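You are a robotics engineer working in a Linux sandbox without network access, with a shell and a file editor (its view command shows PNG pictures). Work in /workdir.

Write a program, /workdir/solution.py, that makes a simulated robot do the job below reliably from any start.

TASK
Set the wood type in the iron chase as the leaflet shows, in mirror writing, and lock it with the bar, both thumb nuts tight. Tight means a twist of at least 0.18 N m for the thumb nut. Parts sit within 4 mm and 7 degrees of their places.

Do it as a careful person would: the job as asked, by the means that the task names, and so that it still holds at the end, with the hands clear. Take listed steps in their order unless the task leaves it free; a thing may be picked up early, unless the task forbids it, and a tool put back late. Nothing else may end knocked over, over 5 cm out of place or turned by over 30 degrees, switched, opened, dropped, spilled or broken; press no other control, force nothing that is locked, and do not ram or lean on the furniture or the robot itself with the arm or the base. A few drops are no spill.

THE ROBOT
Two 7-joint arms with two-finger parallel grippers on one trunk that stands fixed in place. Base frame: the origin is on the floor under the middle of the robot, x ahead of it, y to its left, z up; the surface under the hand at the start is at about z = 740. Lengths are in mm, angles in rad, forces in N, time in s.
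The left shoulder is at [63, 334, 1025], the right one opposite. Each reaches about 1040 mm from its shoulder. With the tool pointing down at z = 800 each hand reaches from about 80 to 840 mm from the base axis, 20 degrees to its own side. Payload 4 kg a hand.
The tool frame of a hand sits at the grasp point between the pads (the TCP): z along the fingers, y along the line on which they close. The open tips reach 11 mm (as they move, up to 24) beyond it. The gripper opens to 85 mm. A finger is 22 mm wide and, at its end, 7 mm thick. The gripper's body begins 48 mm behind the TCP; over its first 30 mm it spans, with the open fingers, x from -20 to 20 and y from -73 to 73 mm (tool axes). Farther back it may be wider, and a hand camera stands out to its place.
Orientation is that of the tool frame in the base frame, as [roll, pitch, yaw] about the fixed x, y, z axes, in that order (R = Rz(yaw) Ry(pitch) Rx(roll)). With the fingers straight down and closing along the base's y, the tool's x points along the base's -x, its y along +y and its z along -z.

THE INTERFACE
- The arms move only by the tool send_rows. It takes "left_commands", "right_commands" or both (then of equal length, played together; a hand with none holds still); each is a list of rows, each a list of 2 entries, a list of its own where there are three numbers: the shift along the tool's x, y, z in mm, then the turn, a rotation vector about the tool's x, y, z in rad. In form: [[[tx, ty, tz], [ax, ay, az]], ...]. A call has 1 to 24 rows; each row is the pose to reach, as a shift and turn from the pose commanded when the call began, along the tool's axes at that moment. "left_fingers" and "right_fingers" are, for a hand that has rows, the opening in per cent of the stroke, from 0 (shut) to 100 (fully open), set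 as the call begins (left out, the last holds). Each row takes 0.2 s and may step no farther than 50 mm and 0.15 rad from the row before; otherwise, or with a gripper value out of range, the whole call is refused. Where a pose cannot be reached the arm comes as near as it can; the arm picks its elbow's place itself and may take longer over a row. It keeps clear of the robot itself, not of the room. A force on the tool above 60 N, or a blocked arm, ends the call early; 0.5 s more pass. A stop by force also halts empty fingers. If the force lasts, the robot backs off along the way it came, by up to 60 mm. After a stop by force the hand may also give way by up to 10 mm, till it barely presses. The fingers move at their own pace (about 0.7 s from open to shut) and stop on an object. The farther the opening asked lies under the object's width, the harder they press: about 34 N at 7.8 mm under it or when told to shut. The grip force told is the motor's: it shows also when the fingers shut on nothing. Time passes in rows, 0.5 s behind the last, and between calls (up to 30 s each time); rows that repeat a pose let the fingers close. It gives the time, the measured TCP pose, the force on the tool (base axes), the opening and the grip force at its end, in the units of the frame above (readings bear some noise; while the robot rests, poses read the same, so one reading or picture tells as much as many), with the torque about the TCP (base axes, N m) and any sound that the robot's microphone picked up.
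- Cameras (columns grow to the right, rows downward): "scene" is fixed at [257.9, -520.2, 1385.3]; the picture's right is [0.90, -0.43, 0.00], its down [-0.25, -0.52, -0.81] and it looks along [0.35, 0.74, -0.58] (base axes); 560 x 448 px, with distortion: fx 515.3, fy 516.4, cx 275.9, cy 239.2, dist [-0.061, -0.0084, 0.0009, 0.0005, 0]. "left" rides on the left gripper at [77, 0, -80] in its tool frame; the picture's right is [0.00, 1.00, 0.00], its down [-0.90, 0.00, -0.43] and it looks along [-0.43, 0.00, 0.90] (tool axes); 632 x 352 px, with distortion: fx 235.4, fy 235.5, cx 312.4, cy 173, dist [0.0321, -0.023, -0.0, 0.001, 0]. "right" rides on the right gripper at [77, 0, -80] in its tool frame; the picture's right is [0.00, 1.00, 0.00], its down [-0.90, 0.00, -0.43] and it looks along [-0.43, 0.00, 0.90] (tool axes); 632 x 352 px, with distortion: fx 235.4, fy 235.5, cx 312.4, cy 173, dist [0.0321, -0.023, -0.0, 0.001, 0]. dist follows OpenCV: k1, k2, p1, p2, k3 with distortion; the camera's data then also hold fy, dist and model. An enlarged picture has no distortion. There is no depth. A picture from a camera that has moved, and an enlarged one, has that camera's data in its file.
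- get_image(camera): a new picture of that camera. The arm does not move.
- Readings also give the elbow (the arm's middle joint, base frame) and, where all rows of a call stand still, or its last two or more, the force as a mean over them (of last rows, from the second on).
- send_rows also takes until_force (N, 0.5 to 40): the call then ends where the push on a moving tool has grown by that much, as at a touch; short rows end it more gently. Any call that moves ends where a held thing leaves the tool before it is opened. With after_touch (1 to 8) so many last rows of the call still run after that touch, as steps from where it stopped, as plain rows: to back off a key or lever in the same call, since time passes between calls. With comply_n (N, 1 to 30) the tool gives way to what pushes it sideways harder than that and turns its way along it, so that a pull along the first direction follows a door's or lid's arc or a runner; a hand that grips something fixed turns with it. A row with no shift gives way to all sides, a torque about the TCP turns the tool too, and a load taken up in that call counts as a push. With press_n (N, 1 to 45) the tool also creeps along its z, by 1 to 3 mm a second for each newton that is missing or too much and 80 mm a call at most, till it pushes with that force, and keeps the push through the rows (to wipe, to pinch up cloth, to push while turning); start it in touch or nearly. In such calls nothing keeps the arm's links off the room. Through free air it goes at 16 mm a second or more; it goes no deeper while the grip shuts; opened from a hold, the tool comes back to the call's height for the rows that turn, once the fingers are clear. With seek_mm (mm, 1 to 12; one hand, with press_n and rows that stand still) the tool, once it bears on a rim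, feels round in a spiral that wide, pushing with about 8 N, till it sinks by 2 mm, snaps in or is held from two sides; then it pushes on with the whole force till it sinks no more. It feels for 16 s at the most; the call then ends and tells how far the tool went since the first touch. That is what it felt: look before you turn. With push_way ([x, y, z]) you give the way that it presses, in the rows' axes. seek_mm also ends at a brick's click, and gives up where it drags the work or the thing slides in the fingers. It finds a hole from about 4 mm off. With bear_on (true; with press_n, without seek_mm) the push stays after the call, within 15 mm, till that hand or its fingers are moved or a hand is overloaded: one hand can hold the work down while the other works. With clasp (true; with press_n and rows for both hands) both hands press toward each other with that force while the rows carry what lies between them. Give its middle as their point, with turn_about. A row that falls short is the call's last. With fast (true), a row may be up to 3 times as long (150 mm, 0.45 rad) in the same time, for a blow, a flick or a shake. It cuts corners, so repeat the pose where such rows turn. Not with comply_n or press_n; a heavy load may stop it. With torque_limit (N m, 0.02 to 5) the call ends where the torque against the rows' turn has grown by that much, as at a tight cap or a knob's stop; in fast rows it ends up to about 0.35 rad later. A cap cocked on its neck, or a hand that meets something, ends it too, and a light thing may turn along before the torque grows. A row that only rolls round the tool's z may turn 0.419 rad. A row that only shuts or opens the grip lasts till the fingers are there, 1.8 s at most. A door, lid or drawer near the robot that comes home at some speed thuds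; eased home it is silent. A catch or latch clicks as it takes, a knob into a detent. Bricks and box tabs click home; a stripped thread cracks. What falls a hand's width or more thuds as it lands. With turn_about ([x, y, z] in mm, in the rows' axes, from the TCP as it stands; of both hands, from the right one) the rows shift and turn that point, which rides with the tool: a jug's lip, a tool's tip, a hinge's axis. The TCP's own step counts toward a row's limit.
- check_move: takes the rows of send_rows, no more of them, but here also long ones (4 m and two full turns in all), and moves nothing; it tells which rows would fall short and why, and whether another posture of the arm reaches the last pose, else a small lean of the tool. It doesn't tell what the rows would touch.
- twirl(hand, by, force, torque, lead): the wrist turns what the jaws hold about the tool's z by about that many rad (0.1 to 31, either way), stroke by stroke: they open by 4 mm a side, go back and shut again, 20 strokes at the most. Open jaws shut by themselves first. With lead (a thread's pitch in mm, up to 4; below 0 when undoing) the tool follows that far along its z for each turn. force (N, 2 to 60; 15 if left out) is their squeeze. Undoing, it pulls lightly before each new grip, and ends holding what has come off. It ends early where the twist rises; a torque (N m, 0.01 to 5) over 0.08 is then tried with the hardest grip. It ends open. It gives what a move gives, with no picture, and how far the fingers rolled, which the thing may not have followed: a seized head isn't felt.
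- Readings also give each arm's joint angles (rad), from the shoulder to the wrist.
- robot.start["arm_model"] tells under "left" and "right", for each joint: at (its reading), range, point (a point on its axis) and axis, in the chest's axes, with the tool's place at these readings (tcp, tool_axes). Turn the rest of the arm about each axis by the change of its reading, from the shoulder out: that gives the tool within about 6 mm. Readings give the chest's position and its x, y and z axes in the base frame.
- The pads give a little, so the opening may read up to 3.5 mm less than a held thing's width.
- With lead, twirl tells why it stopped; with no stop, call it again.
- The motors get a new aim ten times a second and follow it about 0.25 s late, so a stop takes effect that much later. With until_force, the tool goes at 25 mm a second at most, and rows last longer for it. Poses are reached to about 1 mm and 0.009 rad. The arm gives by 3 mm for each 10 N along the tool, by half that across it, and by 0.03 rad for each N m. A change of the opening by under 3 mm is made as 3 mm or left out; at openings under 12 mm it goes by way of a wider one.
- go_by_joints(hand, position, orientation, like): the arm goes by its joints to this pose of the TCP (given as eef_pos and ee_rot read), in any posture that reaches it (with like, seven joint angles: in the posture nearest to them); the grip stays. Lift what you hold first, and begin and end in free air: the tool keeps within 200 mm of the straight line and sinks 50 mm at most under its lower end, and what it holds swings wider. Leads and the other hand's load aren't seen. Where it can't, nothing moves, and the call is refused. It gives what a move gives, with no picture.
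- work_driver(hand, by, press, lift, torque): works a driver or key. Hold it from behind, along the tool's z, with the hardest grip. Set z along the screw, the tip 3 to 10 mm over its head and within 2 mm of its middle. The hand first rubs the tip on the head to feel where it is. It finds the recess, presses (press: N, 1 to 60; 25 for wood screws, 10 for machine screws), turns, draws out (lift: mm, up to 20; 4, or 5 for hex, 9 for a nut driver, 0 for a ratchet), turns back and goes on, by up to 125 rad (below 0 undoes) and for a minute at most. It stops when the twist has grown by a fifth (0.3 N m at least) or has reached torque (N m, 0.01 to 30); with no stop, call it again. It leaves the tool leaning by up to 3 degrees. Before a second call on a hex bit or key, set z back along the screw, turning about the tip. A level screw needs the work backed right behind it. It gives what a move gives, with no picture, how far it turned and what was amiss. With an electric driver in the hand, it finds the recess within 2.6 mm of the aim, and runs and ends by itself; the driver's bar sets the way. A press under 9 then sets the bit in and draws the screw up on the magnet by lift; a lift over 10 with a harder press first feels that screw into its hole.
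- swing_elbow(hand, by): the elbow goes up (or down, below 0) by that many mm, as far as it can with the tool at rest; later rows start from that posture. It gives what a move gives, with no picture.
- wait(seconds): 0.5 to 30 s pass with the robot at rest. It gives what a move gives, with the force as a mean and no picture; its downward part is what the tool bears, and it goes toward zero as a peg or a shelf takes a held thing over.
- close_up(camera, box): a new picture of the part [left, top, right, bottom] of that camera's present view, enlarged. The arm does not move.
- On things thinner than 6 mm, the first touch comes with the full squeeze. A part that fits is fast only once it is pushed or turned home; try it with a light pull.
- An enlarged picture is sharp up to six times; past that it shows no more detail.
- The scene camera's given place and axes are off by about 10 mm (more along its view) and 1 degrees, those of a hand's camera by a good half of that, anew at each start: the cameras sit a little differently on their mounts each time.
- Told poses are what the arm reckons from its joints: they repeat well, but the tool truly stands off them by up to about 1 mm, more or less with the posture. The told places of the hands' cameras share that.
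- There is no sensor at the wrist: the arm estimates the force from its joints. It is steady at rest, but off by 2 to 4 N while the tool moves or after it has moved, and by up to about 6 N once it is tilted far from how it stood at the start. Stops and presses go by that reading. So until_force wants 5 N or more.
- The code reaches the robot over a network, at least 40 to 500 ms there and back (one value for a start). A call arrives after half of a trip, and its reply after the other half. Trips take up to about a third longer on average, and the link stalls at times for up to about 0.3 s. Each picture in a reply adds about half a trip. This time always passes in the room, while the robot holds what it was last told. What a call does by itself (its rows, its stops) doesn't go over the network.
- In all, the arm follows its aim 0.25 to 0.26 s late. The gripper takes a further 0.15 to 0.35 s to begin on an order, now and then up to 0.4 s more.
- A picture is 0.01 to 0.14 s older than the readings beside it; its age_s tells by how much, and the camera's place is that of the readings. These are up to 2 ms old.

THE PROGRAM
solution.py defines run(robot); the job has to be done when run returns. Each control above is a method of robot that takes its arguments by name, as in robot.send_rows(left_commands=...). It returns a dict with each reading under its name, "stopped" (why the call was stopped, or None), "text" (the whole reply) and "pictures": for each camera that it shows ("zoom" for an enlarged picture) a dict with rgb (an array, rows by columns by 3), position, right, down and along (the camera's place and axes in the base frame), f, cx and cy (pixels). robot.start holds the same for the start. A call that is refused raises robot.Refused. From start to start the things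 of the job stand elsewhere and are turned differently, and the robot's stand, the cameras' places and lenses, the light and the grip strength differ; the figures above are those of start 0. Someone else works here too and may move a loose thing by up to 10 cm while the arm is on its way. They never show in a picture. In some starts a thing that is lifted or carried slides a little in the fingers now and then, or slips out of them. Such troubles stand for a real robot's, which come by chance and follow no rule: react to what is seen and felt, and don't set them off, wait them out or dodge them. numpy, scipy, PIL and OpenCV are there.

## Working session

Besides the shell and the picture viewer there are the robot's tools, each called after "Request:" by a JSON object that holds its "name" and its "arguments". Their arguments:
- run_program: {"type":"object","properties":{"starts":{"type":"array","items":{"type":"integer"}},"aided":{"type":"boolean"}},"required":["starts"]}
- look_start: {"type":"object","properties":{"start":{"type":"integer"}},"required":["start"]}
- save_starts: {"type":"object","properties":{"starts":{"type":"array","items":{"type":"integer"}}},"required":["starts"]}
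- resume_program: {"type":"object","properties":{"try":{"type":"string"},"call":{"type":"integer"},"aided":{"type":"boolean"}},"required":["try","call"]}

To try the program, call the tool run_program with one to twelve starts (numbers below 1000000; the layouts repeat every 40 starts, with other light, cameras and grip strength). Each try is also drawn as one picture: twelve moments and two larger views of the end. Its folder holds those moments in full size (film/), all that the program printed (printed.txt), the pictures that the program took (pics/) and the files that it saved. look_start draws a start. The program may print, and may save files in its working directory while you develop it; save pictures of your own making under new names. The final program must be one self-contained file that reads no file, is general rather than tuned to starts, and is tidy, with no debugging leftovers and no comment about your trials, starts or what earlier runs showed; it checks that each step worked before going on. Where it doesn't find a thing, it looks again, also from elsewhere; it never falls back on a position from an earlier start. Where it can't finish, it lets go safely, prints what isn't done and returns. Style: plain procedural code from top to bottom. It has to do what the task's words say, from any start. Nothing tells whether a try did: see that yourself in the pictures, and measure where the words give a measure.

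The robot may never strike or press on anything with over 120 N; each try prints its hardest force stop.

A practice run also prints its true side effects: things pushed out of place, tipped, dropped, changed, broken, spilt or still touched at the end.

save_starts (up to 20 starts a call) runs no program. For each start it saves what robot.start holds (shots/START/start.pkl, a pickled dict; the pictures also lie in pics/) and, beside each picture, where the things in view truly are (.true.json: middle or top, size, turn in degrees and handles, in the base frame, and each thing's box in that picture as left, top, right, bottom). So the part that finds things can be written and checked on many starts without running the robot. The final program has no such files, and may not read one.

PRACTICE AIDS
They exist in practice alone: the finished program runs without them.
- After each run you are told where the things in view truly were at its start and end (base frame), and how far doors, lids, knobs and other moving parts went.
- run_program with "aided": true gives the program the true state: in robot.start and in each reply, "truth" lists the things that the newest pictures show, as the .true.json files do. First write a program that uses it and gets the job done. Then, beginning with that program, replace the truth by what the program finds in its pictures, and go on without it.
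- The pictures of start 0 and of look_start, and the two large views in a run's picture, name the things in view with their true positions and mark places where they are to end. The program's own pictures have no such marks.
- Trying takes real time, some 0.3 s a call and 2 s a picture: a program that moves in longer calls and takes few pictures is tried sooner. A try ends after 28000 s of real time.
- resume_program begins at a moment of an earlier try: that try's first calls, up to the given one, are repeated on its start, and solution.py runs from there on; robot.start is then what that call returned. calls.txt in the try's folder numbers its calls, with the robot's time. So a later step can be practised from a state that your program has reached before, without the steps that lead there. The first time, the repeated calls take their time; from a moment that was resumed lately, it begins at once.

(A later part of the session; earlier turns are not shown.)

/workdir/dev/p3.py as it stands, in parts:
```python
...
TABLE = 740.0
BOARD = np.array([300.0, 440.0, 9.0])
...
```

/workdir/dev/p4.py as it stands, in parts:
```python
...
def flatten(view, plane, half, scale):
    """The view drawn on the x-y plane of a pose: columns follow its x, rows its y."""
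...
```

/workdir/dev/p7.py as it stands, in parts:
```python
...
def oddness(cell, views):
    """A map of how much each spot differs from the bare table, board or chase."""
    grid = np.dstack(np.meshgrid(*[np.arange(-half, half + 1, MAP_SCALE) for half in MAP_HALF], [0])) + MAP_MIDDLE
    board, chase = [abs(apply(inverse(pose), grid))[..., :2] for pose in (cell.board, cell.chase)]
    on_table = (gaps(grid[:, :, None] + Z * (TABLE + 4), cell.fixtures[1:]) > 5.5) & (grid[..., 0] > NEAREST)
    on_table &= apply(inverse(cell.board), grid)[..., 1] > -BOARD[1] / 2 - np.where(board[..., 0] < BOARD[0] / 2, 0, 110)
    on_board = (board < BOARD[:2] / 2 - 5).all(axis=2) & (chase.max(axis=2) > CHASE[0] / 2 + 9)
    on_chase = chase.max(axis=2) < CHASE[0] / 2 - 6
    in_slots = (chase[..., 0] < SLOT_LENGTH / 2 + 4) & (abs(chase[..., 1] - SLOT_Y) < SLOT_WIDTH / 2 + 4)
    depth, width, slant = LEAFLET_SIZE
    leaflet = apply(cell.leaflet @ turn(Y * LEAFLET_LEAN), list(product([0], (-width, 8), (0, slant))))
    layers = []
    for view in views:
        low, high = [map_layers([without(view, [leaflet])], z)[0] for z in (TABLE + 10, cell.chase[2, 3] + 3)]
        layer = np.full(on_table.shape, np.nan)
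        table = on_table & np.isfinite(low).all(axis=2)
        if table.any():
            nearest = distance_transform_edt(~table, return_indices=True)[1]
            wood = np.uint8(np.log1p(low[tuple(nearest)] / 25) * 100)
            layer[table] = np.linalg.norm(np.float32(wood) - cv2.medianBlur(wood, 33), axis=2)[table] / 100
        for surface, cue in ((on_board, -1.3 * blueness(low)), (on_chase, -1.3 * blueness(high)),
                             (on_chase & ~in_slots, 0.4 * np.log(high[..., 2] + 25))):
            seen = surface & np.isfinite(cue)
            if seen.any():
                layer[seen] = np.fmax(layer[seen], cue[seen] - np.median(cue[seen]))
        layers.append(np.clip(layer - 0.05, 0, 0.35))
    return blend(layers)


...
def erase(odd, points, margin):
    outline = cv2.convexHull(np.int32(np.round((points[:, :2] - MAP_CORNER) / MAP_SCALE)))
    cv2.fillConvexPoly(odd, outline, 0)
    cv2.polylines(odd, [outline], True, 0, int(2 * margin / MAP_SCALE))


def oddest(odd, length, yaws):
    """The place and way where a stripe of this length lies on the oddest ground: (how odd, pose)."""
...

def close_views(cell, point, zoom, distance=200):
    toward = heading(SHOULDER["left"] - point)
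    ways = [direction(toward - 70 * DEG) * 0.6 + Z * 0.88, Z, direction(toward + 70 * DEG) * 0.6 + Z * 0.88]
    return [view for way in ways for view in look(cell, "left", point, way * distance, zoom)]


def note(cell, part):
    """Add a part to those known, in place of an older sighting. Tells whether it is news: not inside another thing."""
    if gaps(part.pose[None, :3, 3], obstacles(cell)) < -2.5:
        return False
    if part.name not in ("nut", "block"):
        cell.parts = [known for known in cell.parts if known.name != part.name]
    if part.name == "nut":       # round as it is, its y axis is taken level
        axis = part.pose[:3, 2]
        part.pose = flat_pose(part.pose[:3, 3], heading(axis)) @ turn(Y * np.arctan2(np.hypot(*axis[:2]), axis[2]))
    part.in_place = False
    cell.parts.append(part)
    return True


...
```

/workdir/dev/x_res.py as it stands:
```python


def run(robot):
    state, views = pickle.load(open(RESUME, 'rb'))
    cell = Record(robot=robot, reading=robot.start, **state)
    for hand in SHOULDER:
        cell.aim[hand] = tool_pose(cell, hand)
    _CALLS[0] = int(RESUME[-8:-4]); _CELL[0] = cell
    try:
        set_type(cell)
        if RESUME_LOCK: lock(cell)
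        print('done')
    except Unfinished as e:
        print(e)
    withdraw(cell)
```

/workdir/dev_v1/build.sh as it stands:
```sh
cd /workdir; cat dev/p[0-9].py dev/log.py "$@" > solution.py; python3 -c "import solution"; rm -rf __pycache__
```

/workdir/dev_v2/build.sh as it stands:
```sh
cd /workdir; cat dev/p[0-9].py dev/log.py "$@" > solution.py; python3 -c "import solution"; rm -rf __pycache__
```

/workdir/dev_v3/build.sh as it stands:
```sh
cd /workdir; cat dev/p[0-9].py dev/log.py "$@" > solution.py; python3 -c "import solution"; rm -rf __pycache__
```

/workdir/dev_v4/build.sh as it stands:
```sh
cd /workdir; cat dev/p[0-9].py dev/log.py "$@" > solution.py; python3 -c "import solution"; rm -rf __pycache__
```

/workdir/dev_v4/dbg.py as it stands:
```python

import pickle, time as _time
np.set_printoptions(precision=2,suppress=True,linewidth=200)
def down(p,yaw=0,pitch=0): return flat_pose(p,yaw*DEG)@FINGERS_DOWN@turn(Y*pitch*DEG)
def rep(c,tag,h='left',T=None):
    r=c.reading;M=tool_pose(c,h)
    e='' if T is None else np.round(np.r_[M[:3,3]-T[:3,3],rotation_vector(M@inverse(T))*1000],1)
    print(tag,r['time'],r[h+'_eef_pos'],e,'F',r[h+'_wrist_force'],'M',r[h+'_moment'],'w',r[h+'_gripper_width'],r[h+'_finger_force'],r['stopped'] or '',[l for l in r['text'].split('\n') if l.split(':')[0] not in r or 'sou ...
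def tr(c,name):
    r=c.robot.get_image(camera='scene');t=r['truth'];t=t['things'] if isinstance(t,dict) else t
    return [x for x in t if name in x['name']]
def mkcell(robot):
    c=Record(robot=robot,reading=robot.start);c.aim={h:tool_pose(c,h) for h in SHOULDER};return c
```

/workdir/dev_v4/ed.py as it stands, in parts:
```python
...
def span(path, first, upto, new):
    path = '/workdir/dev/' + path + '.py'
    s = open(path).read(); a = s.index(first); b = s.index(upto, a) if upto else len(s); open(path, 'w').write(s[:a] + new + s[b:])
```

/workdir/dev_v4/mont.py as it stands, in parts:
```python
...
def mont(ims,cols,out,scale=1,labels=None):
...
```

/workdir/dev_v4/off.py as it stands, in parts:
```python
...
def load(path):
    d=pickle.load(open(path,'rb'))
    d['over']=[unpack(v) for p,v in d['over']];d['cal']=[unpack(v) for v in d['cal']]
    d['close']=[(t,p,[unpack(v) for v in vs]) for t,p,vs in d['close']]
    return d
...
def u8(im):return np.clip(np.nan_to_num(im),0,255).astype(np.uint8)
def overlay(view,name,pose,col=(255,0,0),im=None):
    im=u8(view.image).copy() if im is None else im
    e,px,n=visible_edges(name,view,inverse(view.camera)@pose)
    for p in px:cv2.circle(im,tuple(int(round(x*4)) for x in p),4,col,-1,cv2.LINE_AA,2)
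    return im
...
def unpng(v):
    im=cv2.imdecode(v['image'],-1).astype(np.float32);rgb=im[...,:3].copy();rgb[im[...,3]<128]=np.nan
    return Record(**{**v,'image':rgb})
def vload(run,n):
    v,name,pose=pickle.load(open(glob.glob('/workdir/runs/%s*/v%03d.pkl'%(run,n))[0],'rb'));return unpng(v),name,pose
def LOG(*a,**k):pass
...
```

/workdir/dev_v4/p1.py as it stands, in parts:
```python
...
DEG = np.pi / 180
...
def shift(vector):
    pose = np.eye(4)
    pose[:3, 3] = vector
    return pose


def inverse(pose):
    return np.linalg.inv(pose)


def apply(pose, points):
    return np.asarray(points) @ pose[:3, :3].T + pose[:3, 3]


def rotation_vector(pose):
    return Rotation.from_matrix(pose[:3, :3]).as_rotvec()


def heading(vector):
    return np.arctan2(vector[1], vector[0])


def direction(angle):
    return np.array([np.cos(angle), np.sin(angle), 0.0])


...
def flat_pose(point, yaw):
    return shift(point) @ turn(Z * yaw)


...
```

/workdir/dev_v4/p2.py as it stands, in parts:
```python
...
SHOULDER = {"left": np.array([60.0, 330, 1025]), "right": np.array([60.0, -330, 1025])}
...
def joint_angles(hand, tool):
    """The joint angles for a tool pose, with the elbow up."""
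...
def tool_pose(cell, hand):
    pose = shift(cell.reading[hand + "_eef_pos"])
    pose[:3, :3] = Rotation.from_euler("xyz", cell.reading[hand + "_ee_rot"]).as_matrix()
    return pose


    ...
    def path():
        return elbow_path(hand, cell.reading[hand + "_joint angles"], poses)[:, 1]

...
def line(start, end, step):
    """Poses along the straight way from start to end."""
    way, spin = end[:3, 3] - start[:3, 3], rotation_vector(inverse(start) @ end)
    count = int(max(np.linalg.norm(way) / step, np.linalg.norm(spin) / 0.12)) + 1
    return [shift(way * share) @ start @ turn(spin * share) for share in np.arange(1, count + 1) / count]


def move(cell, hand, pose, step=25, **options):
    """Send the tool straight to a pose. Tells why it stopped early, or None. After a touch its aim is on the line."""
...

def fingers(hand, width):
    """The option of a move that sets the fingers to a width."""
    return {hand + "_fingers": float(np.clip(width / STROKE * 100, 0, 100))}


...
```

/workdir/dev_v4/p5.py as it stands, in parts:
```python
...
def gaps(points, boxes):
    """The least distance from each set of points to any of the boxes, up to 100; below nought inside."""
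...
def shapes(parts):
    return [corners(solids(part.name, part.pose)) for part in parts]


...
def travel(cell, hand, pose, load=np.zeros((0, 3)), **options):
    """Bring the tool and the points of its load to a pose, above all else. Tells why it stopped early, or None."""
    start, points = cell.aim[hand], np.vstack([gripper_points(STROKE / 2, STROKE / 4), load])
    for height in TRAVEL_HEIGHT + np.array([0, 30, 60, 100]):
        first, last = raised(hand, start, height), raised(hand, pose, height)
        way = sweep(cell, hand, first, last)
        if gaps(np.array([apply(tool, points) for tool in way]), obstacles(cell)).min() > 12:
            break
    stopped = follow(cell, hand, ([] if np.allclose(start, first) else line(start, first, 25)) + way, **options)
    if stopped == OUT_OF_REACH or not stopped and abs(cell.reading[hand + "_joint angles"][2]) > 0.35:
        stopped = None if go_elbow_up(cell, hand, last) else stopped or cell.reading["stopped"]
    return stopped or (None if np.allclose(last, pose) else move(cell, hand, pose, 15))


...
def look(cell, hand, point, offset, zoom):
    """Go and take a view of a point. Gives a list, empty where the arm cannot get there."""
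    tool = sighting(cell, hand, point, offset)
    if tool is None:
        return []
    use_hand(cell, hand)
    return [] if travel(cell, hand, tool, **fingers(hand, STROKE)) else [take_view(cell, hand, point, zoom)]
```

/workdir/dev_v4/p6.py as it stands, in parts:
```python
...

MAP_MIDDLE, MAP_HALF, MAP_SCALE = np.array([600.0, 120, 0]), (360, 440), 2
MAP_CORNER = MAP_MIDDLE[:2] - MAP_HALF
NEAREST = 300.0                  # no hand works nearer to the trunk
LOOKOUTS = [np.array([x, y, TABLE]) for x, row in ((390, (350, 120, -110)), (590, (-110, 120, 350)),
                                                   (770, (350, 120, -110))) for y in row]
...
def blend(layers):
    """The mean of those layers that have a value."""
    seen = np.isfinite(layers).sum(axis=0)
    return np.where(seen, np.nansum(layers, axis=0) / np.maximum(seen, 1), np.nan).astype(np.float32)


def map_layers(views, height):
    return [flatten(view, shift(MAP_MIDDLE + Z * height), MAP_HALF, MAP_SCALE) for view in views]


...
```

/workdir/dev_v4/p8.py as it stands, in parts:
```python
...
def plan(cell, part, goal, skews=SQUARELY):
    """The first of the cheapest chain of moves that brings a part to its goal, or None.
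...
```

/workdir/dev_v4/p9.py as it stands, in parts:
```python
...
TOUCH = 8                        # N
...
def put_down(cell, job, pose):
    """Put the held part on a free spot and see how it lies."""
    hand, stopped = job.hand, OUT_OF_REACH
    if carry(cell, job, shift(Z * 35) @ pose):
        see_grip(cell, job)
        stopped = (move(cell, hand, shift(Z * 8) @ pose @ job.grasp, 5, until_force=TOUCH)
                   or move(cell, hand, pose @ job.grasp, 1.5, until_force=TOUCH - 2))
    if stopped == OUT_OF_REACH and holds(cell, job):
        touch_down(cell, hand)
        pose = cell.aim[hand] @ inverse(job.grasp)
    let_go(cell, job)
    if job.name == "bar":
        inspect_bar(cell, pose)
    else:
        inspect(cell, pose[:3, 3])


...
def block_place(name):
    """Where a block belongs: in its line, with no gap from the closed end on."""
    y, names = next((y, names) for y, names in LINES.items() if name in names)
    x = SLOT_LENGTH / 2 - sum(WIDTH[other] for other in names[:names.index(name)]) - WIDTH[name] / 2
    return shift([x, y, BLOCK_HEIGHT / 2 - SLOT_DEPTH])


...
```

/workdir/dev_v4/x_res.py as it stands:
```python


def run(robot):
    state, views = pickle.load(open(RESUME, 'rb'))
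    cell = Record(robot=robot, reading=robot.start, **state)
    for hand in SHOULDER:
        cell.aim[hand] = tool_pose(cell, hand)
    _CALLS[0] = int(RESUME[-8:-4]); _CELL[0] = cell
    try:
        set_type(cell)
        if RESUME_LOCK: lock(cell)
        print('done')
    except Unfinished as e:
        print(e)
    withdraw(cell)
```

```bash
cd /workdir; awk '$3>954 && $3<975' runs/041_start69/trace.txt | cut -c1-230; cat > /tmp/a.py <<'E'
exec(open('/workdir/dev/off.py').read())
st,vs=pickle.load(open('/workdir/runs/041_start69/survey0504.pkl','rb'))
vs=[unpng(v) for v in vs]; cell=Record(**st)
v,name,pose=vload('041_start69',30)
MAP_MIDDLE=np.array([550.,120,0]);MAP_HALF=(410,440)
m=u8(blend(map_layers(vs,750)))
mont([overlay(v,name,pose),m,u8(vs[0].image),u8(vs[1].image)],2,'/workdir/pics/a.png',1.2)
print(gaps(np.array([[238,290,752.]]),cell.fixtures[1:]))
for yaw in (0,30,60,136):
  p=Record(name='red leaf',pose=flat_pose([238,290,751],yaw*DEG),in_place=False);cell.parts.append(p)
  j=plan(cell,p,cell.chase@block_place('red leaf'));print(j and (j.hand,j.cost,j.final,np.arccos(-(j.source@j.grasp)[2,2])/DEG,joint_angles(j.hand,j.source@j.grasp)));cell.parts.pop()
s=pickle.load(open(glob.glob('/workdir/shots/*/start.pkl')[0],'rb'));print([j['range'] for j in s['arm_model']['left']['joints']] if 'joints' in s['arm_model']['left'] else s['arm_model']['left'])
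E
python3 /tmp/a.py
```

```text
467 swing_elbow 954.8 left [425.4, 173.2, 849.8] [2.95, -0.773, -2.087] [-0.059, 0.85, -0.098, 1.576, -0.482, 1.342, 2.403] [374.9, 354.0, 1302.8] [-1.2, -0.1, 1.5] 31.6
468 send_rows 956.1 left [424.3, 162.8, 849.8] [3.138, -0.866, -2.355] [-0.103, 0.904, -0.175, 1.539, -0.473, 1.374, 2.564] [388.2, 369.1, 1285.8] [-0.1, 1.4, 2.2] 31.6
469 send_rows 957.7 left [423.7, 163.2, 800.5] [3.135, -0.869, -2.351] [-0.096, 0.997, -0.161, 1.539, -0.476, 1.3, 2.615] [411.2, 368.8, 1254.1] [-0.2, 0.2, 2.0] 31.6
471 send_rows 959.3 left [423.5, 162.9, 785.6] [3.135, -0.869, -2.351] [-0.098, 1.026, -0.162, 1.536, -0.475, 1.278, 2.625] [417.0, 369.9, 1244.1] [-1.2, 0.3, 3.3] 31.6
472 send_rows 962.0 left [410.9, 149.8, 769.1] [3.135, -0.869, -2.351] [-0.082, 1.045, -0.176, 1.58, -0.487, 1.21, 2.637] [422.1, 365.3, 1237.0] [-0.3, 0.4, 2.5] 31.6
473 send_rows 963.5 left [410.9, 149.8, 769.4] [3.135, -0.869, -2.351] [-0.082, 1.044, -0.176, 1.58, -0.487, 1.21, 2.637] [422.1, 365.3, 1237.0] [-0.3, 0.4, 3.2] 23.6
474 send_rows 965.3 left [410.4, 150.2, 779.5] [3.135, -0.869, -2.351] [-0.077, 1.021, -0.166, 1.587, -0.496, 1.225, 2.637] [416.9, 363.0, 1245.2] [-0.9, 1.1, 1.3] 23.6
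475 send_rows 967.0 left [410.1, 150.1, 809.3] [3.135, -0.869, -2.351] [-0.082, 0.962, -0.175, 1.593, -0.49, 1.269, 2.604] [402.9, 363.8, 1266.0] [-0.1, 1.0, -0.6] 23.6
476 send_rows 969.9 left [409.1, 139.5, 850.0] [2.59, -0.195, -1.629] [0.365, 0.798, 0.145, 1.51, -0.368, 1.391, 1.62] [343.9, 227.0, 1318.2] [-0.1, 1.5, 0.0] 0.0
477 send_rows 971.6 left [408.8, 139.2, 849.9] [2.59, -0.197, -1.63] [0.365, 0.798, 0.145, 1.51, -0.368, 1.391, 1.62] [344.1, 228.1, 1318.1] [-0.2, 0.9, 0.1] 31.9
478 send_rows 973.2 left [422.2, 143.0, 870.9] [2.59, -0.197, -1.63] [0.349, 0.787, 0.145, 1.445, -0.356, 1.463, 1.607] [342.9, 233.1, 1321.0] [-2.2, -0.2, 0.5] 31.9
100.0
('left', np.float64(8.730058759089747), False, np.float64(19.999999999999993), array([ 0.14,  0.6 ,  0.  ,  2.36, -0.09,  0.53, -0.05]))
('right', np.float64(8.98018408681107), True, np.float64(30.000000000000004), array([ 1.07,  0.92, -0.  ,  1.5 , -0.84,  0.61,  1.7 ]))
('left', np.float64(8.69343676177192), False, np.float64(20.000000000000032), array([0.34, 0.6 , 0.  , 2.37, 0.13, 0.52, 0.06]))
('left', np.float64(4.89750313009773), True, np.float64(20.000000000000032), array([0.43, 0.58, 0.  , 2.39, 0.23, 0.52, 0.12]))
{'at': [-0.39759, 0.4688, -0.87336, 1.58877, 0.3728, 1.25821, 2.60386], 'range': [[-3.05433, 3.05433], [-2.19911, 2.19911], [-3.05433, 3.05433], [0.03491, 2.53073], [-3.05433, 3.05433], [-2.04204, 2.04204], [-3.05433, 3.05433]], 'point': [[60.0, 330.0, -128.4], [57.9, 335.0, 0.0], [143.1, 377.6, 187.7], [228.3, 409.0, 377.6], [396.2, 301.8, 316.0], [482.7, 249.9, 283.5], [482.9, 249.7, 116.1]], 'axis': [[0.0, 0.0, -1.0], [-0.3871, 0.922, 0.0], [0.4166, 0.1749, 0.8921], [0.3819, 0.8569, -0.3463], [0.8173, -0.4881, -0.3062], [0.5128, 0.8585, 0.0005], [0.0015, -0.0003, -1.0]], 'slides': [False, False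, False, False, False, False, False], 'tcp': [483.1, 249.7, -26.0], 'tool_axes': [[-1.0, 0.0008, -0.0015], [0.0008, 1.0, -0.0003], [0.0015, -0.0003, -1.0]]}
```

View /workdir/pics/a.png

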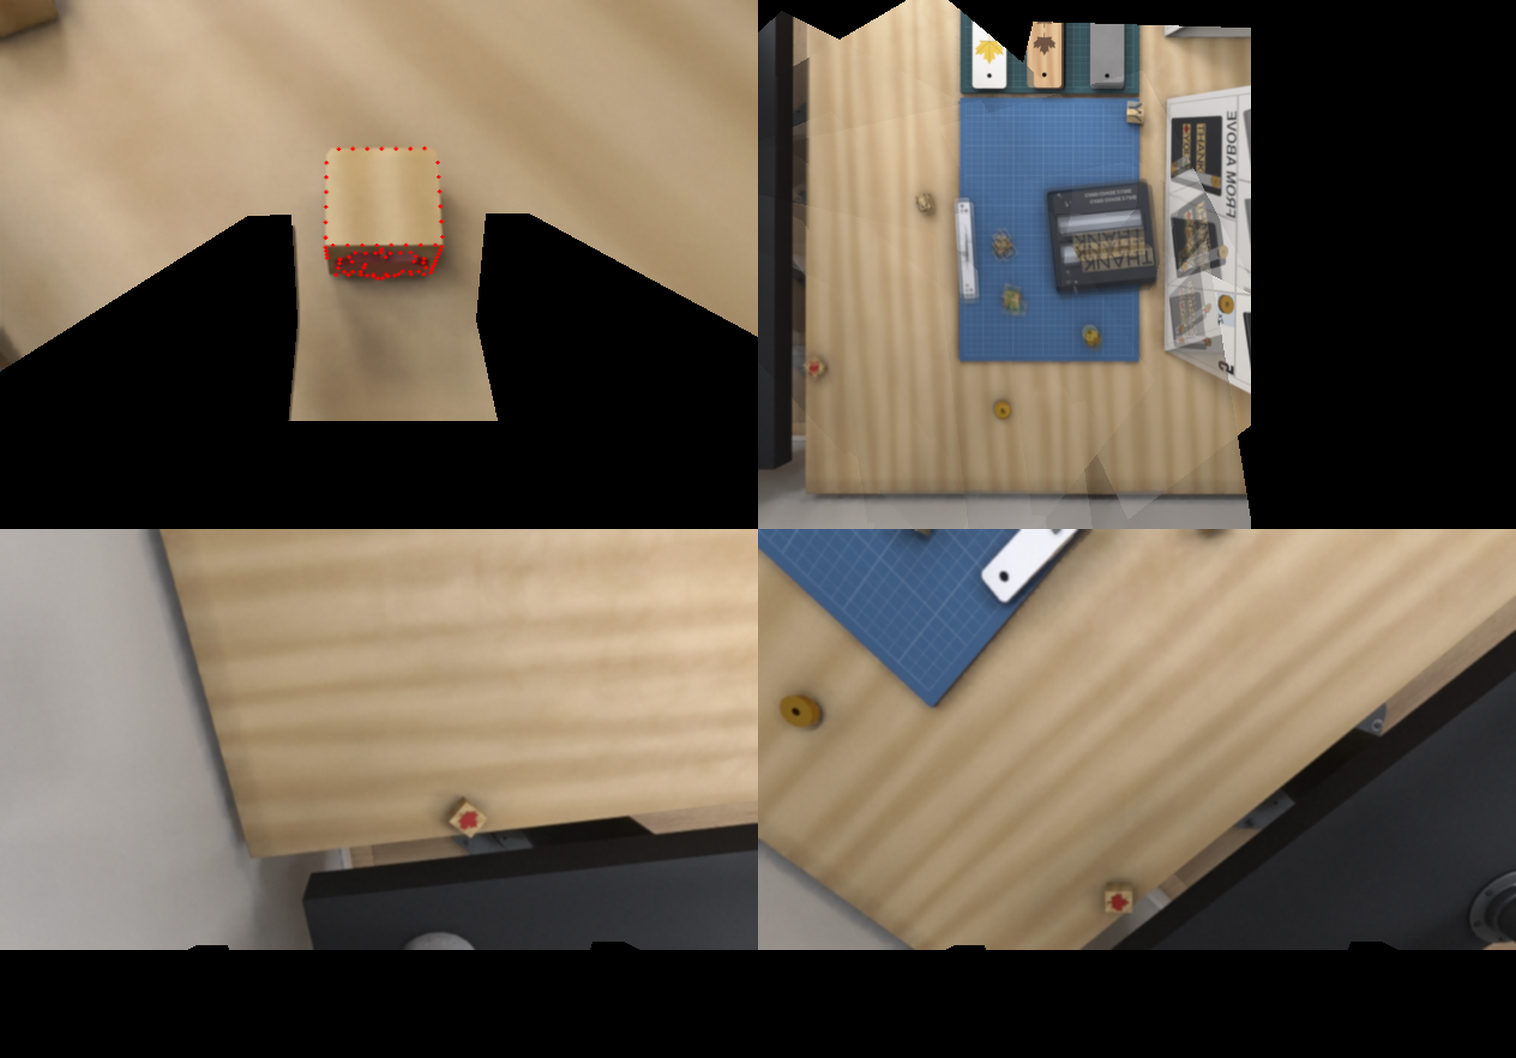

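```bash
cd /workdir; export OMP_NUM_THREADS=1; cat > /tmp/a.py <<'E'
exec(open('/workdir/dev/off.py').read())
ims=[];lab=[]
for r in sorted(glob.glob('/workdir/runs/04[1]_start*')+glob.glob('/workdir/runs/03[68]_start*')):
    st,vs=pickle.load(open(sorted(glob.glob(r+'/survey*.pkl'))[0],'rb'))
    vs=[unpng(v) for v in vs[:3]]; cell=Record(**st)
    m=blend([flatten(v,cell.board@shift([-400,0,-9]),(80,300),2) for v in vs])
    prof=np.nanmedian(m[...,0],axis=0); e=(np.argmax(np.diff(prof))+.5)*2-480
    print(r[-11:],cell.board[:2,3].round(),round(heading(cell.board[:3,0])/DEG,1),e,round(e+cell.board[0,3]),end=' | ')
    ims.append(u8(m))
mont(ims,24,'/workdir/pics/a.png',1)
E
python3 /tmp/a.py 2>/dev/null
```

```text
036_start40 [622.  72.] -0.5 -409.0 213 | 036_start46 [625.  59.] 0.0 -411.0 214 | 036_start47 [625.  60.] 0.0 -409.0 216 | 036_start49 [625.  61.] 0.0 -433.0 192 | 036_start54 [624. 159.] 0.0 -409.0 215 | 036_start56 [625.  61.] 0.0 -409.0 216 | 036_start57 [624.  61.] 0.0 -479.0 145 | 036_start58 [626.  60.] 0.0 -411.0 215 | 038_start59 [626.  59.] 0.0 -409.0 217 | 038_start60 [625.  60.] 0.0 -409.0 216 | 038_start61 [625.  61.] 0.0 -409.0 216 | 038_start62 [626.  59.] 0.0 -433.0 193 | 038_start64 [626.  59.] 0.0 -411.0 215 | 038_start65 [625.  61.] 0.0 -479.0 146 | 038_start67 [626.  59.] 0.0 -433.0 193 | 038_start68 [625.  59.] 0.0 -433.0 192 | 041_start69 [625.  61.] 0.0 -433.0 192 | 041_start80 [623.  71.] -0.3 -407.0 216 | 041_start81 [674. 159.] 0.0 -409.0 265 | 041_start82 [626.  59.] 0.0 -409.0 217 | 041_start83 [626.  61.] 0.0 -409.0 217 | 041_start84 [626.  59.] 0.0 -433.0 193 | 041_start85 [624.  59.] 0.0 -409.0 215 | 041_start86 [624.  60.] 0.0 -409.0 215 | 
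```

View /workdir/pics/a.png

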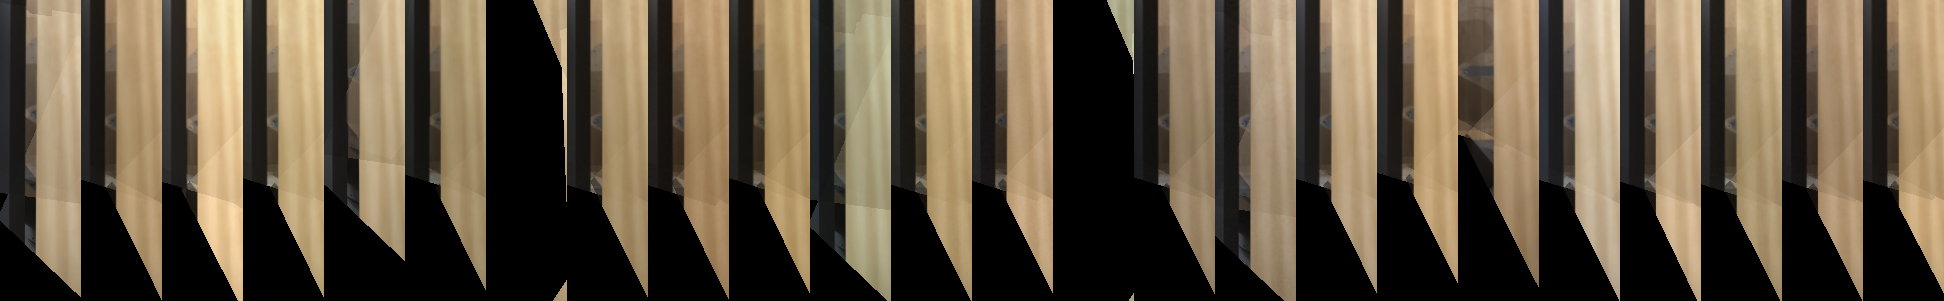

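```bash
cd /workdir; export OMP_NUM_THREADS=1; cat > /tmp/a.py <<'E'
exec(open('/workdir/dev/off.py').read())
vs=[]
for n in (504,609):
  st,v=pickle.load(open('/workdir/runs/041_start69/survey%04d.pkl'%n,'rb'));vs+=[unpng(x) for x in v[:5]]
ims=[]
for v in vs: print(v.camera[:3,3].round())
for z in (700,740,780,820,860,900):
    row=[flatten(v,shift([200,250,z]),(100,60),1) for v in vs]
    im=u8(np.vstack([r for r in row if np.isfinite(r[:,:100]).mean()>.3][:5])*1.6).copy()
    cv2.line(im,(100,0),(100,999),(255,0,0),1)
    ims.append(im)
mont(ims,6,'/workdir/pics/a.png',1.3,[700,740,780,820,860,900])
E
python3 /tmp/a.py 2>/dev/null | tr '\n' ' '
```

```text
[ 389.  350. 1150.] [ 390.  120. 1150.] [ 390. -109. 1151.] [ 591. -110. 1150.] [ 589.  121. 1151.] [ 350.  400. 1170.] [ 350.  170. 1170.] [ 350.  -60. 1169.] [ 550.  -60. 1170.] [ 550.  171. 1170.] 
```

View /workdir/pics/a.png

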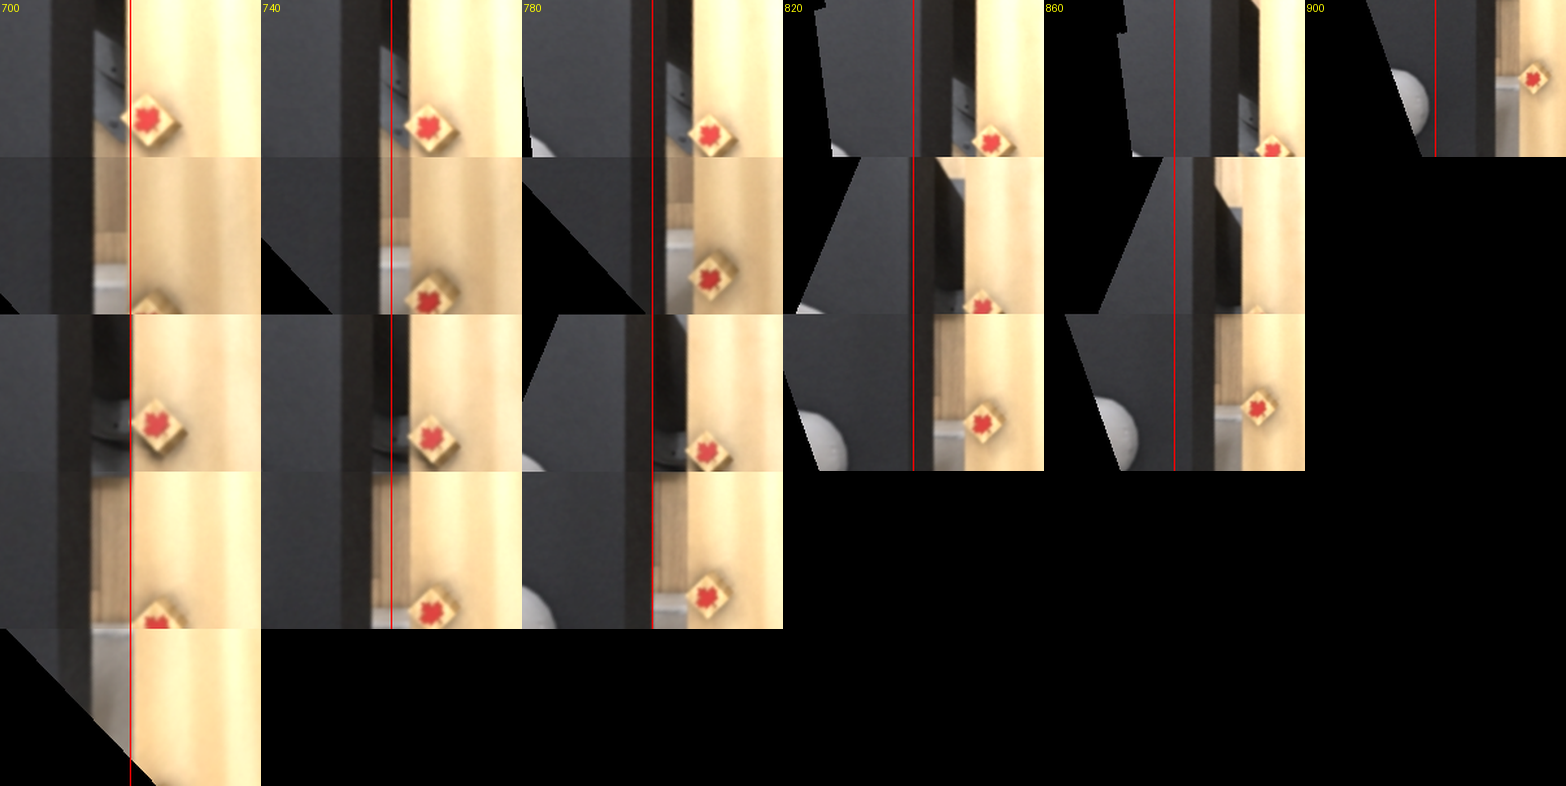

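```bash
cd /workdir; export OMP_NUM_THREADS=1; cat > /tmp/e.py <<'E'
import sys; sys.path.insert(0,'/workdir/dev'); from ed import *
sub('p6','np.array([600.0, 120, 0]), (360, 440), 2','np.array([580.0, 120, 0]), (380, 440), 2')
sub('p6','NEAREST = 300.0                  # no hand works nearer to the trunk\n','TABLE_EDGE = 409.0               # from the board\'s middle, toward the robot\n')
sub('p7','''    on_table = (gaps(grid[:, :, None] + Z * (TABLE + 4), cell.fixtures[1:]) > 5.5) & (grid[..., 0] > NEAREST)
    on_table &= apply(inverse(cell.board), grid)[..., 1] > -BOARD[1] / 2 - np.where(board[..., 0] < BOARD[0] / 2, 0, 110)
''','''    x, y, _ = apply(inverse(cell.board), grid).transpose(2, 0, 1)
    on_table = (gaps(grid[:, :, None] + Z * (TABLE + 4), cell.fixtures[1:]) > 5.5) & (x > 14 - TABLE_EDGE)
    on_table &= y > -BOARD[1] / 2 - np.where(abs(x) < BOARD[0] / 2, 0, 110)
''')
sub('p2','''def fingers(hand, width):''','''def astray(cell, hand):
    """Whether the tool stands farther from its aim than play explains, or the elbow has sunk to a side."""
    error = inverse(cell.aim[hand]) @ tool_pose(cell, hand)
    LOG("astray", np.linalg.norm(error[:3, 3]), np.linalg.norm(rotation_vector(error)) / DEG)
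    return (np.linalg.norm(error[:3, 3]) > 2.2 or np.linalg.norm(rotation_vector(error)) > 1.1 * DEG
            or abs(cell.reading[hand + "_joint angles"][2]) > 0.35)


def fingers(hand, width):''')
sub('p5','''not stopped and abs(cell.reading[hand + "_joint angles"][2]) > 0.35:''','''not stopped and astray(cell, hand):''')
sub('p9','''        stopped = (move(cell, hand, shift(Z * 8) @ pose @ job.grasp, 5, until_force=TOUCH)
''','''        stopped = (move(cell, hand, shift(Z * 30) @ pose @ job.grasp, 5)
                   or move(cell, hand, shift(Z * 8) @ pose @ job.grasp, 5, until_force=TOUCH)
''')
E
python3 /tmp/e.py; cat > /tmp/a.py <<'E'
exec(open('/workdir/dev/off.py').read())
ims=[]
for f in ['041_start69/survey0504','041_start69/survey0609','041_start81/survey0249','038_start64/survey0231','038_start65/survey0050','036_start54/survey0050']:
    g=glob.glob('/workdir/runs/%s.pkl'%f) or sorted(glob.glob('/workdir/runs/%s/survey*'%f.split('/')[0]))
    st,vs=pickle.load(open(g[0],'rb'));vs=[unpng(v) for v in vs];cell=Record(**st)
    odd=oddness(cell,vs); ims.append(u8(np.dstack([odd*700,odd*700,np.isnan(odd)*80])))
    for sh in shapes(cell.parts): erase(odd,sh,9)
    sc,sp=oddest(odd,0,[0]);print(f,round(sc,2),sp[:2,3])
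mont(ims,6,'/workdir/pics/a.png',.85)
E
python3 /tmp/a.py
```

```text
041_start69/survey0504 0.23 [234. 294.]
041_start69/survey0609 0.23 [234. 294.]
041_start81/survey0249 0.31 [628. 262.]
038_start64/survey0231 0.31 [592. -76.]
038_start65/survey0050 0.33 [488. -22.]
036_start54/survey0050 0.33 [486. -40.]
```

View /workdir/pics/a.png

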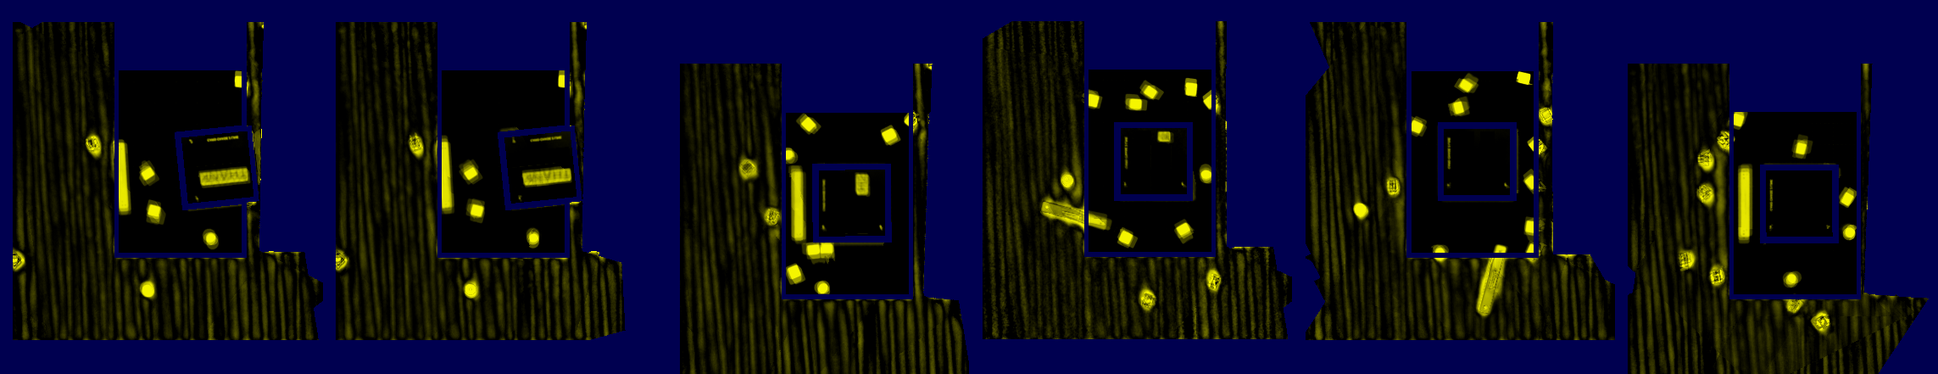

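```bash
cd /workdir; cat > dev/x_cfg2.py <<'E'

RESUME = {'69': '/workdir/runs/041_start69/survey0504.pkl', '81': '/workdir/runs/041_start81/survey0468.pkl'}.get(_os.getcwd().partition('start')[2]); RESUME_LOCK = False
E
sh dev/build.sh dev/x_cfg2.py dev/x_res.py
```

```text
(no output)
```

Request:
{"name": "resume_program", "arguments": {"try": "041_start69", "call": 504}}

```text
start 69: the program ran to its end; ended at 1959 s after 304 calls; force stops 0; side effects: none; picture: runs/042_start69/film.png
truly, at the start (base frame, mm): iron chase middle [712.0, 72.0, 763.0], turned -6.0 degrees; letter t block middle [362.0, 116.0, 752.0], turned -45.0 degrees; letter h block middle [428.0, -62.0, 752.0], turned -56.0 degrees; letter a block middle [500.0, -32.0, 761.0], turned 92.0 degrees; letter n block middle [614.0, -133.0, 761.0], turned -21.0 degrees; letter k block middle [479.0, 204.0, 761.0], turned 90.0 degrees; red leaf block middle [811.0, 306.0, 752.0], turned 94.0 degrees; letter y block middle [768.0, -129.0, 761.0], turned -86.0 degrees; letter o block middle [548.0, 87.0, 761.0], turned -123.0 degrees; letter u block middle [419.0, 16.0, 752.0], turned 159.0 degrees; green leaf block middle [563.0, 174.0, 761.0], turned -76.0 degrees; locking bar middle [487.0, 92.0, 763.0], turned 176.0 degrees; thumb nut middle [548.0, 361.0, 748.0], turned 178.0 degrees; thumb nut middle [696.0, 236.0, 757.0], turned -135.0 degrees; yellow leaf blotter middle [527.0, -263.0, 763.0], turned -90.0 degrees; press lid middle [625.0, -263.0, 767.0], turned -90.0 degrees
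truly, at the end (base frame, mm): iron chase middle [712.0, 72.0, 763.0], turned -6.0 degrees; letter t block middle [772.0, 90.0, 769.0], turned -6.0 degrees; letter h block middle [751.0, 92.0, 769.0], turned 174.0 degrees; letter a block middle [729.0, 95.0, 769.0], turned -6.0 degrees; letter n block middle [705.0, 97.0, 769.0], turned -6.0 degrees; letter k block middle [683.0, 99.0, 769.0], turned -6.0 degrees; red leaf block middle [238.0, 290.0, 752.0], turned 136.0 degrees; letter y block middle [768.0, -129.0, 761.0], turned -86.0 degrees; letter o block middle [548.0, 87.0, 761.0], turned -123.0 degrees; letter u block middle [419.0, 16.0, 752.0], turned 159.0 degrees; green leaf block middle [563.0, 174.0, 761.0], turned -76.0 degrees; locking bar middle [487.0, 92.0, 763.0], turned 176.0 degrees; thumb nut middle [548.0, 361.0, 748.0], turned 178.0 degrees; thumb nut middle [696.0, 236.0, 757.0], turned -136.0 degrees; wing nut middle [530.0, -392.0, 758.0], turned 0.0 degrees; yellow leaf blotter middle [527.0, -263.0, 763.0], turned -90.0 degrees
a part cannot be found: red leaf
```

Request:
{"name": "resume_program", "arguments": {"try": "041_start81", "call": 468}}

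```text
start 81: the program ran to its end; ended at 1321 s after 302 calls; force stops 0; side effects: none; picture: runs/043_start81/film.png
truly, at the start (base frame, mm): iron chase middle [685.0, 160.0, 763.0], turned -90.0 degrees; letter t block middle [727.0, 419.0, 752.0], turned 135.0 degrees; letter h block middle [816.0, 45.0, 761.0], turned 118.0 degrees; letter a block middle [508.0, 408.0, 752.0], turned -33.0 degrees; letter n block middle [583.0, -28.0, 761.0], turned 135.0 degrees; letter k block middle [593.0, 268.0, 761.0], turned 85.0 degrees; red leaf block middle [549.0, 320.0, 761.0], turned -22.0 degrees; letter y block middle [851.0, 165.0, 751.0], turned -9.0 degrees; letter o block middle [824.0, -38.0, 761.0], turned 38.0 degrees; letter u block middle [497.0, 188.0, 752.0], turned -164.0 degrees; green leaf block middle [772.0, -2.0, 761.0], turned 63.0 degrees; locking bar middle [557.0, 160.0, 763.0], turned 0.0 degrees; thumb nut middle [537.0, 44.0, 757.0], turned -67.0 degrees; thumb nut middle [617.0, 356.0, 757.0], turned 26.0 degrees; felt pad middle [577.0, -587.0, 764.0], turned -90.0 degrees; steel washer middle [580.0, -401.0, 760.0], turned -90.0 degrees
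truly, at the end (base frame, mm): iron chase middle [685.0, 160.0, 763.0], turned -90.0 degrees; letter t block middle [709.0, 102.0, 769.0], turned -90.0 degrees; letter h block middle [709.0, 123.0, 769.0], turned 90.0 degrees; letter a block middle [709.0, 146.0, 769.0], turned -90.0 degrees; letter n block middle [709.0, 169.0, 769.0], turned 90.0 degrees; letter k block middle [709.0, 191.0, 769.0], turned -90.0 degrees; red leaf block middle [661.0, 104.0, 769.0], turned -90.0 degrees; letter y block middle [661.0, 126.0, 769.0], turned -90.0 degrees; letter o block middle [661.0, 148.0, 769.0], turned 90.0 degrees; letter u block middle [661.0, 168.0, 769.0], turned -90.0 degrees; green leaf block middle [661.0, 190.0, 769.0], turned -90.0 degrees; locking bar middle [549.0, 161.0, 763.0], turned 13.0 degrees; thumb nut middle [537.0, 44.0, 757.0], turned -67.0 degrees; thumb nut middle [617.0, 356.0, 757.0], turned 26.0 degrees; steel washer middle [580.0, -349.0, 760.0], turned -90.0 degrees; steel washer middle [580.0, -401.0, 760.0], turned -90.0 degrees
done
```

```bash
cd /workdir; head -24 runs/042_start69/log.txt | cut -c1-140; head -12 runs/042_start69/trace.txt | cut -c1-200; python3 - <<'E'
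import numpy as np,glob
for r in ('042_start69','043_start81'):
    a=np.array([[float(x) for x in l.split()[2:4]] for l in open('/workdir/runs/%s/log.txt'%r) if ' astray ' in l]);print(len(a),np.percentile(a,[10,50,90,97,100],axis=0).T.round(2), ((a[:,0]>2.2)|(a[:,1]>1.1)).sum())
E
```

```text
1017 == set_part red leaf call 504  
1022 astray 2.12 0.09  
1025 astray 1.79 0.35  
1028 astray 0.96 0.24  
1031 astray 1.48 0.25  
1035 astray 1.10 0.12  
1037 astray 1.40 0.20  
1040 astray 1.82 0.30  
1043 astray 0.84 0.42  
1047 astray 1.58 0.44  
1047 surveying 522  
1061 astray 1.58 0.10  
1066 astray 2.50 0.51  
1071 astray 0.22 0.18  
1074 astray 0.65 0.24  
1074 identify 531 [846. 276. 750.] ('block', 0.31419481361393836)  
1081 astray 0.28 0.21  
1084 astray 0.65 0.29  
1087 astray 0.67 0.25  
1087 note ('T', array([772.6,  91.8, 768.2]), 2, 0.67) False  
1092 astray 0.62 0.39  
1094 astray 0.48 0.19  
1097 astray 0.31 0.28  
1097 identify 543 [730.18  71.67 790.7 ] ('block', 0.4482802563069522)  
505 send_rows 1022.3 left [321.7, 376.0, 1076.1] [-3.14, 0.0, -0.463] [0.15, -0.117, 0.286, 1.868, 0.035, 1.386, 0.592] [13.9, 342.9, 1443.0] [-0.7, -1.4, 2.5] 85.2
507 send_rows 1024.8 left [350.6, 180.6, 1075.3] [3.138, 0.005, -1.091] [0.438, 0.049, -0.037, 1.716, 0.002, 1.382, 0.616] [80.9, 325.8, 1444.8] [-1.3, 0.6, 0.5] 85.2
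509 send_rows 1027.7 left [374.9, -38.9, 1074.6] [3.138, 0.002, -1.45] [0.766, 0.431, -0.155, 1.222, 0.063, 1.497, 0.538] [190.0, 213.0, 1408.0] [-1.7, 0.2, 0.4] 85.2
511 send_rows 1031.1 left [558.2, -44.6, 1075.0] [3.14, 0.002, -1.22] [0.628, 0.874, -0.068, 0.41, 0.054, 1.861, 0.562] [323.8, 145.1, 1295.1] [-1.1, 0.6, 0.6] 85.2
513 send_rows 1034.7 left [539.4, 172.7, 1073.9] [3.142, 0.002, -0.901] [0.321, 0.471, 0.01, 1.152, -0.003, 1.52, 0.588] [243.0, 274.9, 1400.0] [-0.2, 0.0, 0.7] 85.2
515 send_rows 1037.3 left [522.3, 377.4, 1074.4] [3.14, 0.0, -0.489] [-0.009, 0.368, 0.15, 1.311, -0.056, 1.468, 0.644] [212.0, 337.2, 1417.1] [-0.7, -0.7, 0.8] 85.2
517 send_rows 1040.0 left [719.6, 378.2, 1061.7] [-3.035, -0.176, -0.506] [-0.031, 0.744, 0.133, 0.733, -0.106, 1.464, 0.618] [344.8, 345.1, 1334.0] [-1.0, 0.0, 0.0] 85.2
519 send_rows 1043.4 left [731.6, 164.6, 1061.6] [-3.037, -0.174, -0.822] [0.25, 0.874, 0.065, 0.469, -0.063, 1.597, 0.592] [374.9, 255.2, 1293.9] [-0.9, -0.3, 0.2] 85.2
521 send_rows 1047.1 left [799.0, -67.6, 1057.1] [-2.641, -0.384, -1.525] [0.468, 0.977, -0.04, 0.44, -0.012, 1.105, 0.949] [374.1, 177.9, 1260.2] [-0.9, 0.8, 2.4] 85.2
523 send_rows 1060.8 left [292.2, 352.2, 875.1] [-3.14, 0.0, -2.433] [-0.304, 0.134, -0.222, 2.4, 0.051, 0.611, 2.475] [110.9, 352.1, 1442.1] [-0.3, -1.8, 1.8] 85.2
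525 send_rows 1066.5 left [747.7, 353.2, 848.9] [-3.136, 0.007, 0.455] [0.089, 1.141, 0.489, 0.607, -0.442, 1.463, -0.272] [443.0, 302.0, 1197.0] [-1.4, 0.3, 1.7] 85.2
526 go_by_joints 1068.8 left [749.8, 353.8, 850.0] [-3.14, 0.0, 0.454] [-0.033, 1.122, 0.012, 0.599, -0.009, 1.419, -0.415] [439.0, 348.0, 1207.0] [-2.1, -0.2, 0.3] 85.2
151 [[0.43 0.89 1.56 1.79 2.5 ]
 [0.11 0.24 0.37 0.44 0.51]] 1
64 [[0.43 0.82 1.3  2.06 2.65]
 [0.13 0.24 0.44 0.5  0.59]] 2
```

```bash
cd /workdir; export OMP_NUM_THREADS=1; cat > /tmp/e.py <<'E'
import sys; sys.path.insert(0,'/workdir/dev'); from ed import *
span('p7','def close_views(','def note(','''def close_views(cell, point, zoom, distance=200):
    """Up to three views of a point, from the first sides that the arm can get to."""
    toward, views = heading(SHOULDER["left"] - point), []
    first, *others = [direction(toward + angle * DEG) * 0.6 + Z * 0.88 for angle in (-70, 70, 125, -125, 180)]
    for way in [first, Z] + others:
        if len(views) < 3:
            views += look(cell, "left", point, way * distance, zoom)
    return views


''')
sub('p2','> 2.2 or np.linalg.norm(rotation_vector(error)) > 1.1 * DEG','> 2.5 or np.linalg.norm(rotation_vector(error)) > DEG')
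sub('p2','''    LOG("astray", np.linalg.norm(error[:3, 3]), np.linalg.norm(rotation_vector(error)) / DEG)\n''','''    LOG("EVENT astray", error[:3, 3], rotation_vector(error) / DEG) if np.linalg.norm(error[:3, 3]) > 2.5 or np.linalg.norm(rotation_vector(error)) > DEG else 0\n''')
E
python3 /tmp/e.py; sh dev/build.sh dev/x_cfg2.py dev/x_res.py
```

```text
(no output)
```

Request:
{"name": "resume_program", "arguments": {"try": "041_start69", "call": 504}}

```text
start 69: the program ran to its end; ended at 1367 s after 161 calls; force stops 0; side effects: none; picture: runs/044_start69/film.png
truly, at the start (base frame, mm): iron chase middle [712.0, 72.0, 763.0], turned -6.0 degrees; letter t block middle [362.0, 116.0, 752.0], turned -45.0 degrees; letter h block middle [428.0, -62.0, 752.0], turned -56.0 degrees; letter a block middle [500.0, -32.0, 761.0], turned 92.0 degrees; letter n block middle [614.0, -133.0, 761.0], turned -21.0 degrees; letter k block middle [479.0, 204.0, 761.0], turned 90.0 degrees; red leaf block middle [811.0, 306.0, 752.0], turned 94.0 degrees; letter y block middle [768.0, -129.0, 761.0], turned -86.0 degrees; letter o block middle [548.0, 87.0, 761.0], turned -123.0 degrees; letter u block middle [419.0, 16.0, 752.0], turned 159.0 degrees; green leaf block middle [563.0, 174.0, 761.0], turned -76.0 degrees; locking bar middle [487.0, 92.0, 763.0], turned 176.0 degrees; thumb nut middle [548.0, 361.0, 748.0], turned 178.0 degrees; thumb nut middle [696.0, 236.0, 757.0], turned -135.0 degrees; yellow leaf blotter middle [527.0, -263.0, 763.0], turned -90.0 degrees; press lid middle [625.0, -263.0, 767.0], turned -90.0 degrees
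truly, at the end (base frame, mm): iron chase middle [712.0, 72.0, 763.0], turned -6.0 degrees; letter t block middle [772.0, 90.0, 769.0], turned -6.0 degrees; letter h block middle [751.0, 92.0, 769.0], turned 174.0 degrees; letter a block middle [729.0, 95.0, 769.0], turned -6.0 degrees; letter n block middle [705.0, 97.0, 769.0], turned -6.0 degrees; letter k block middle [683.0, 99.0, 769.0], turned -6.0 degrees; red leaf block middle [766.0, 42.0, 769.0], turned -6.0 degrees; letter y block middle [743.0, 45.0, 769.0], turned -6.0 degrees; letter o block middle [722.0, 47.0, 769.0], turned -6.0 degrees; letter u block middle [701.0, 49.0, 769.0], turned -6.0 degrees; green leaf block middle [680.0, 51.0, 769.0], turned -6.0 degrees; locking bar middle [487.0, 92.0, 763.0], turned 176.0 degrees; thumb nut middle [548.0, 361.0, 748.0], turned 178.0 degrees; thumb nut middle [696.0, 236.0, 757.0], turned -136.0 degrees; wing nut middle [530.0, -392.0, 758.0], turned 0.0 degrees; yellow leaf blotter middle [527.0, -263.0, 763.0], turned -90.0 degrees
done
```

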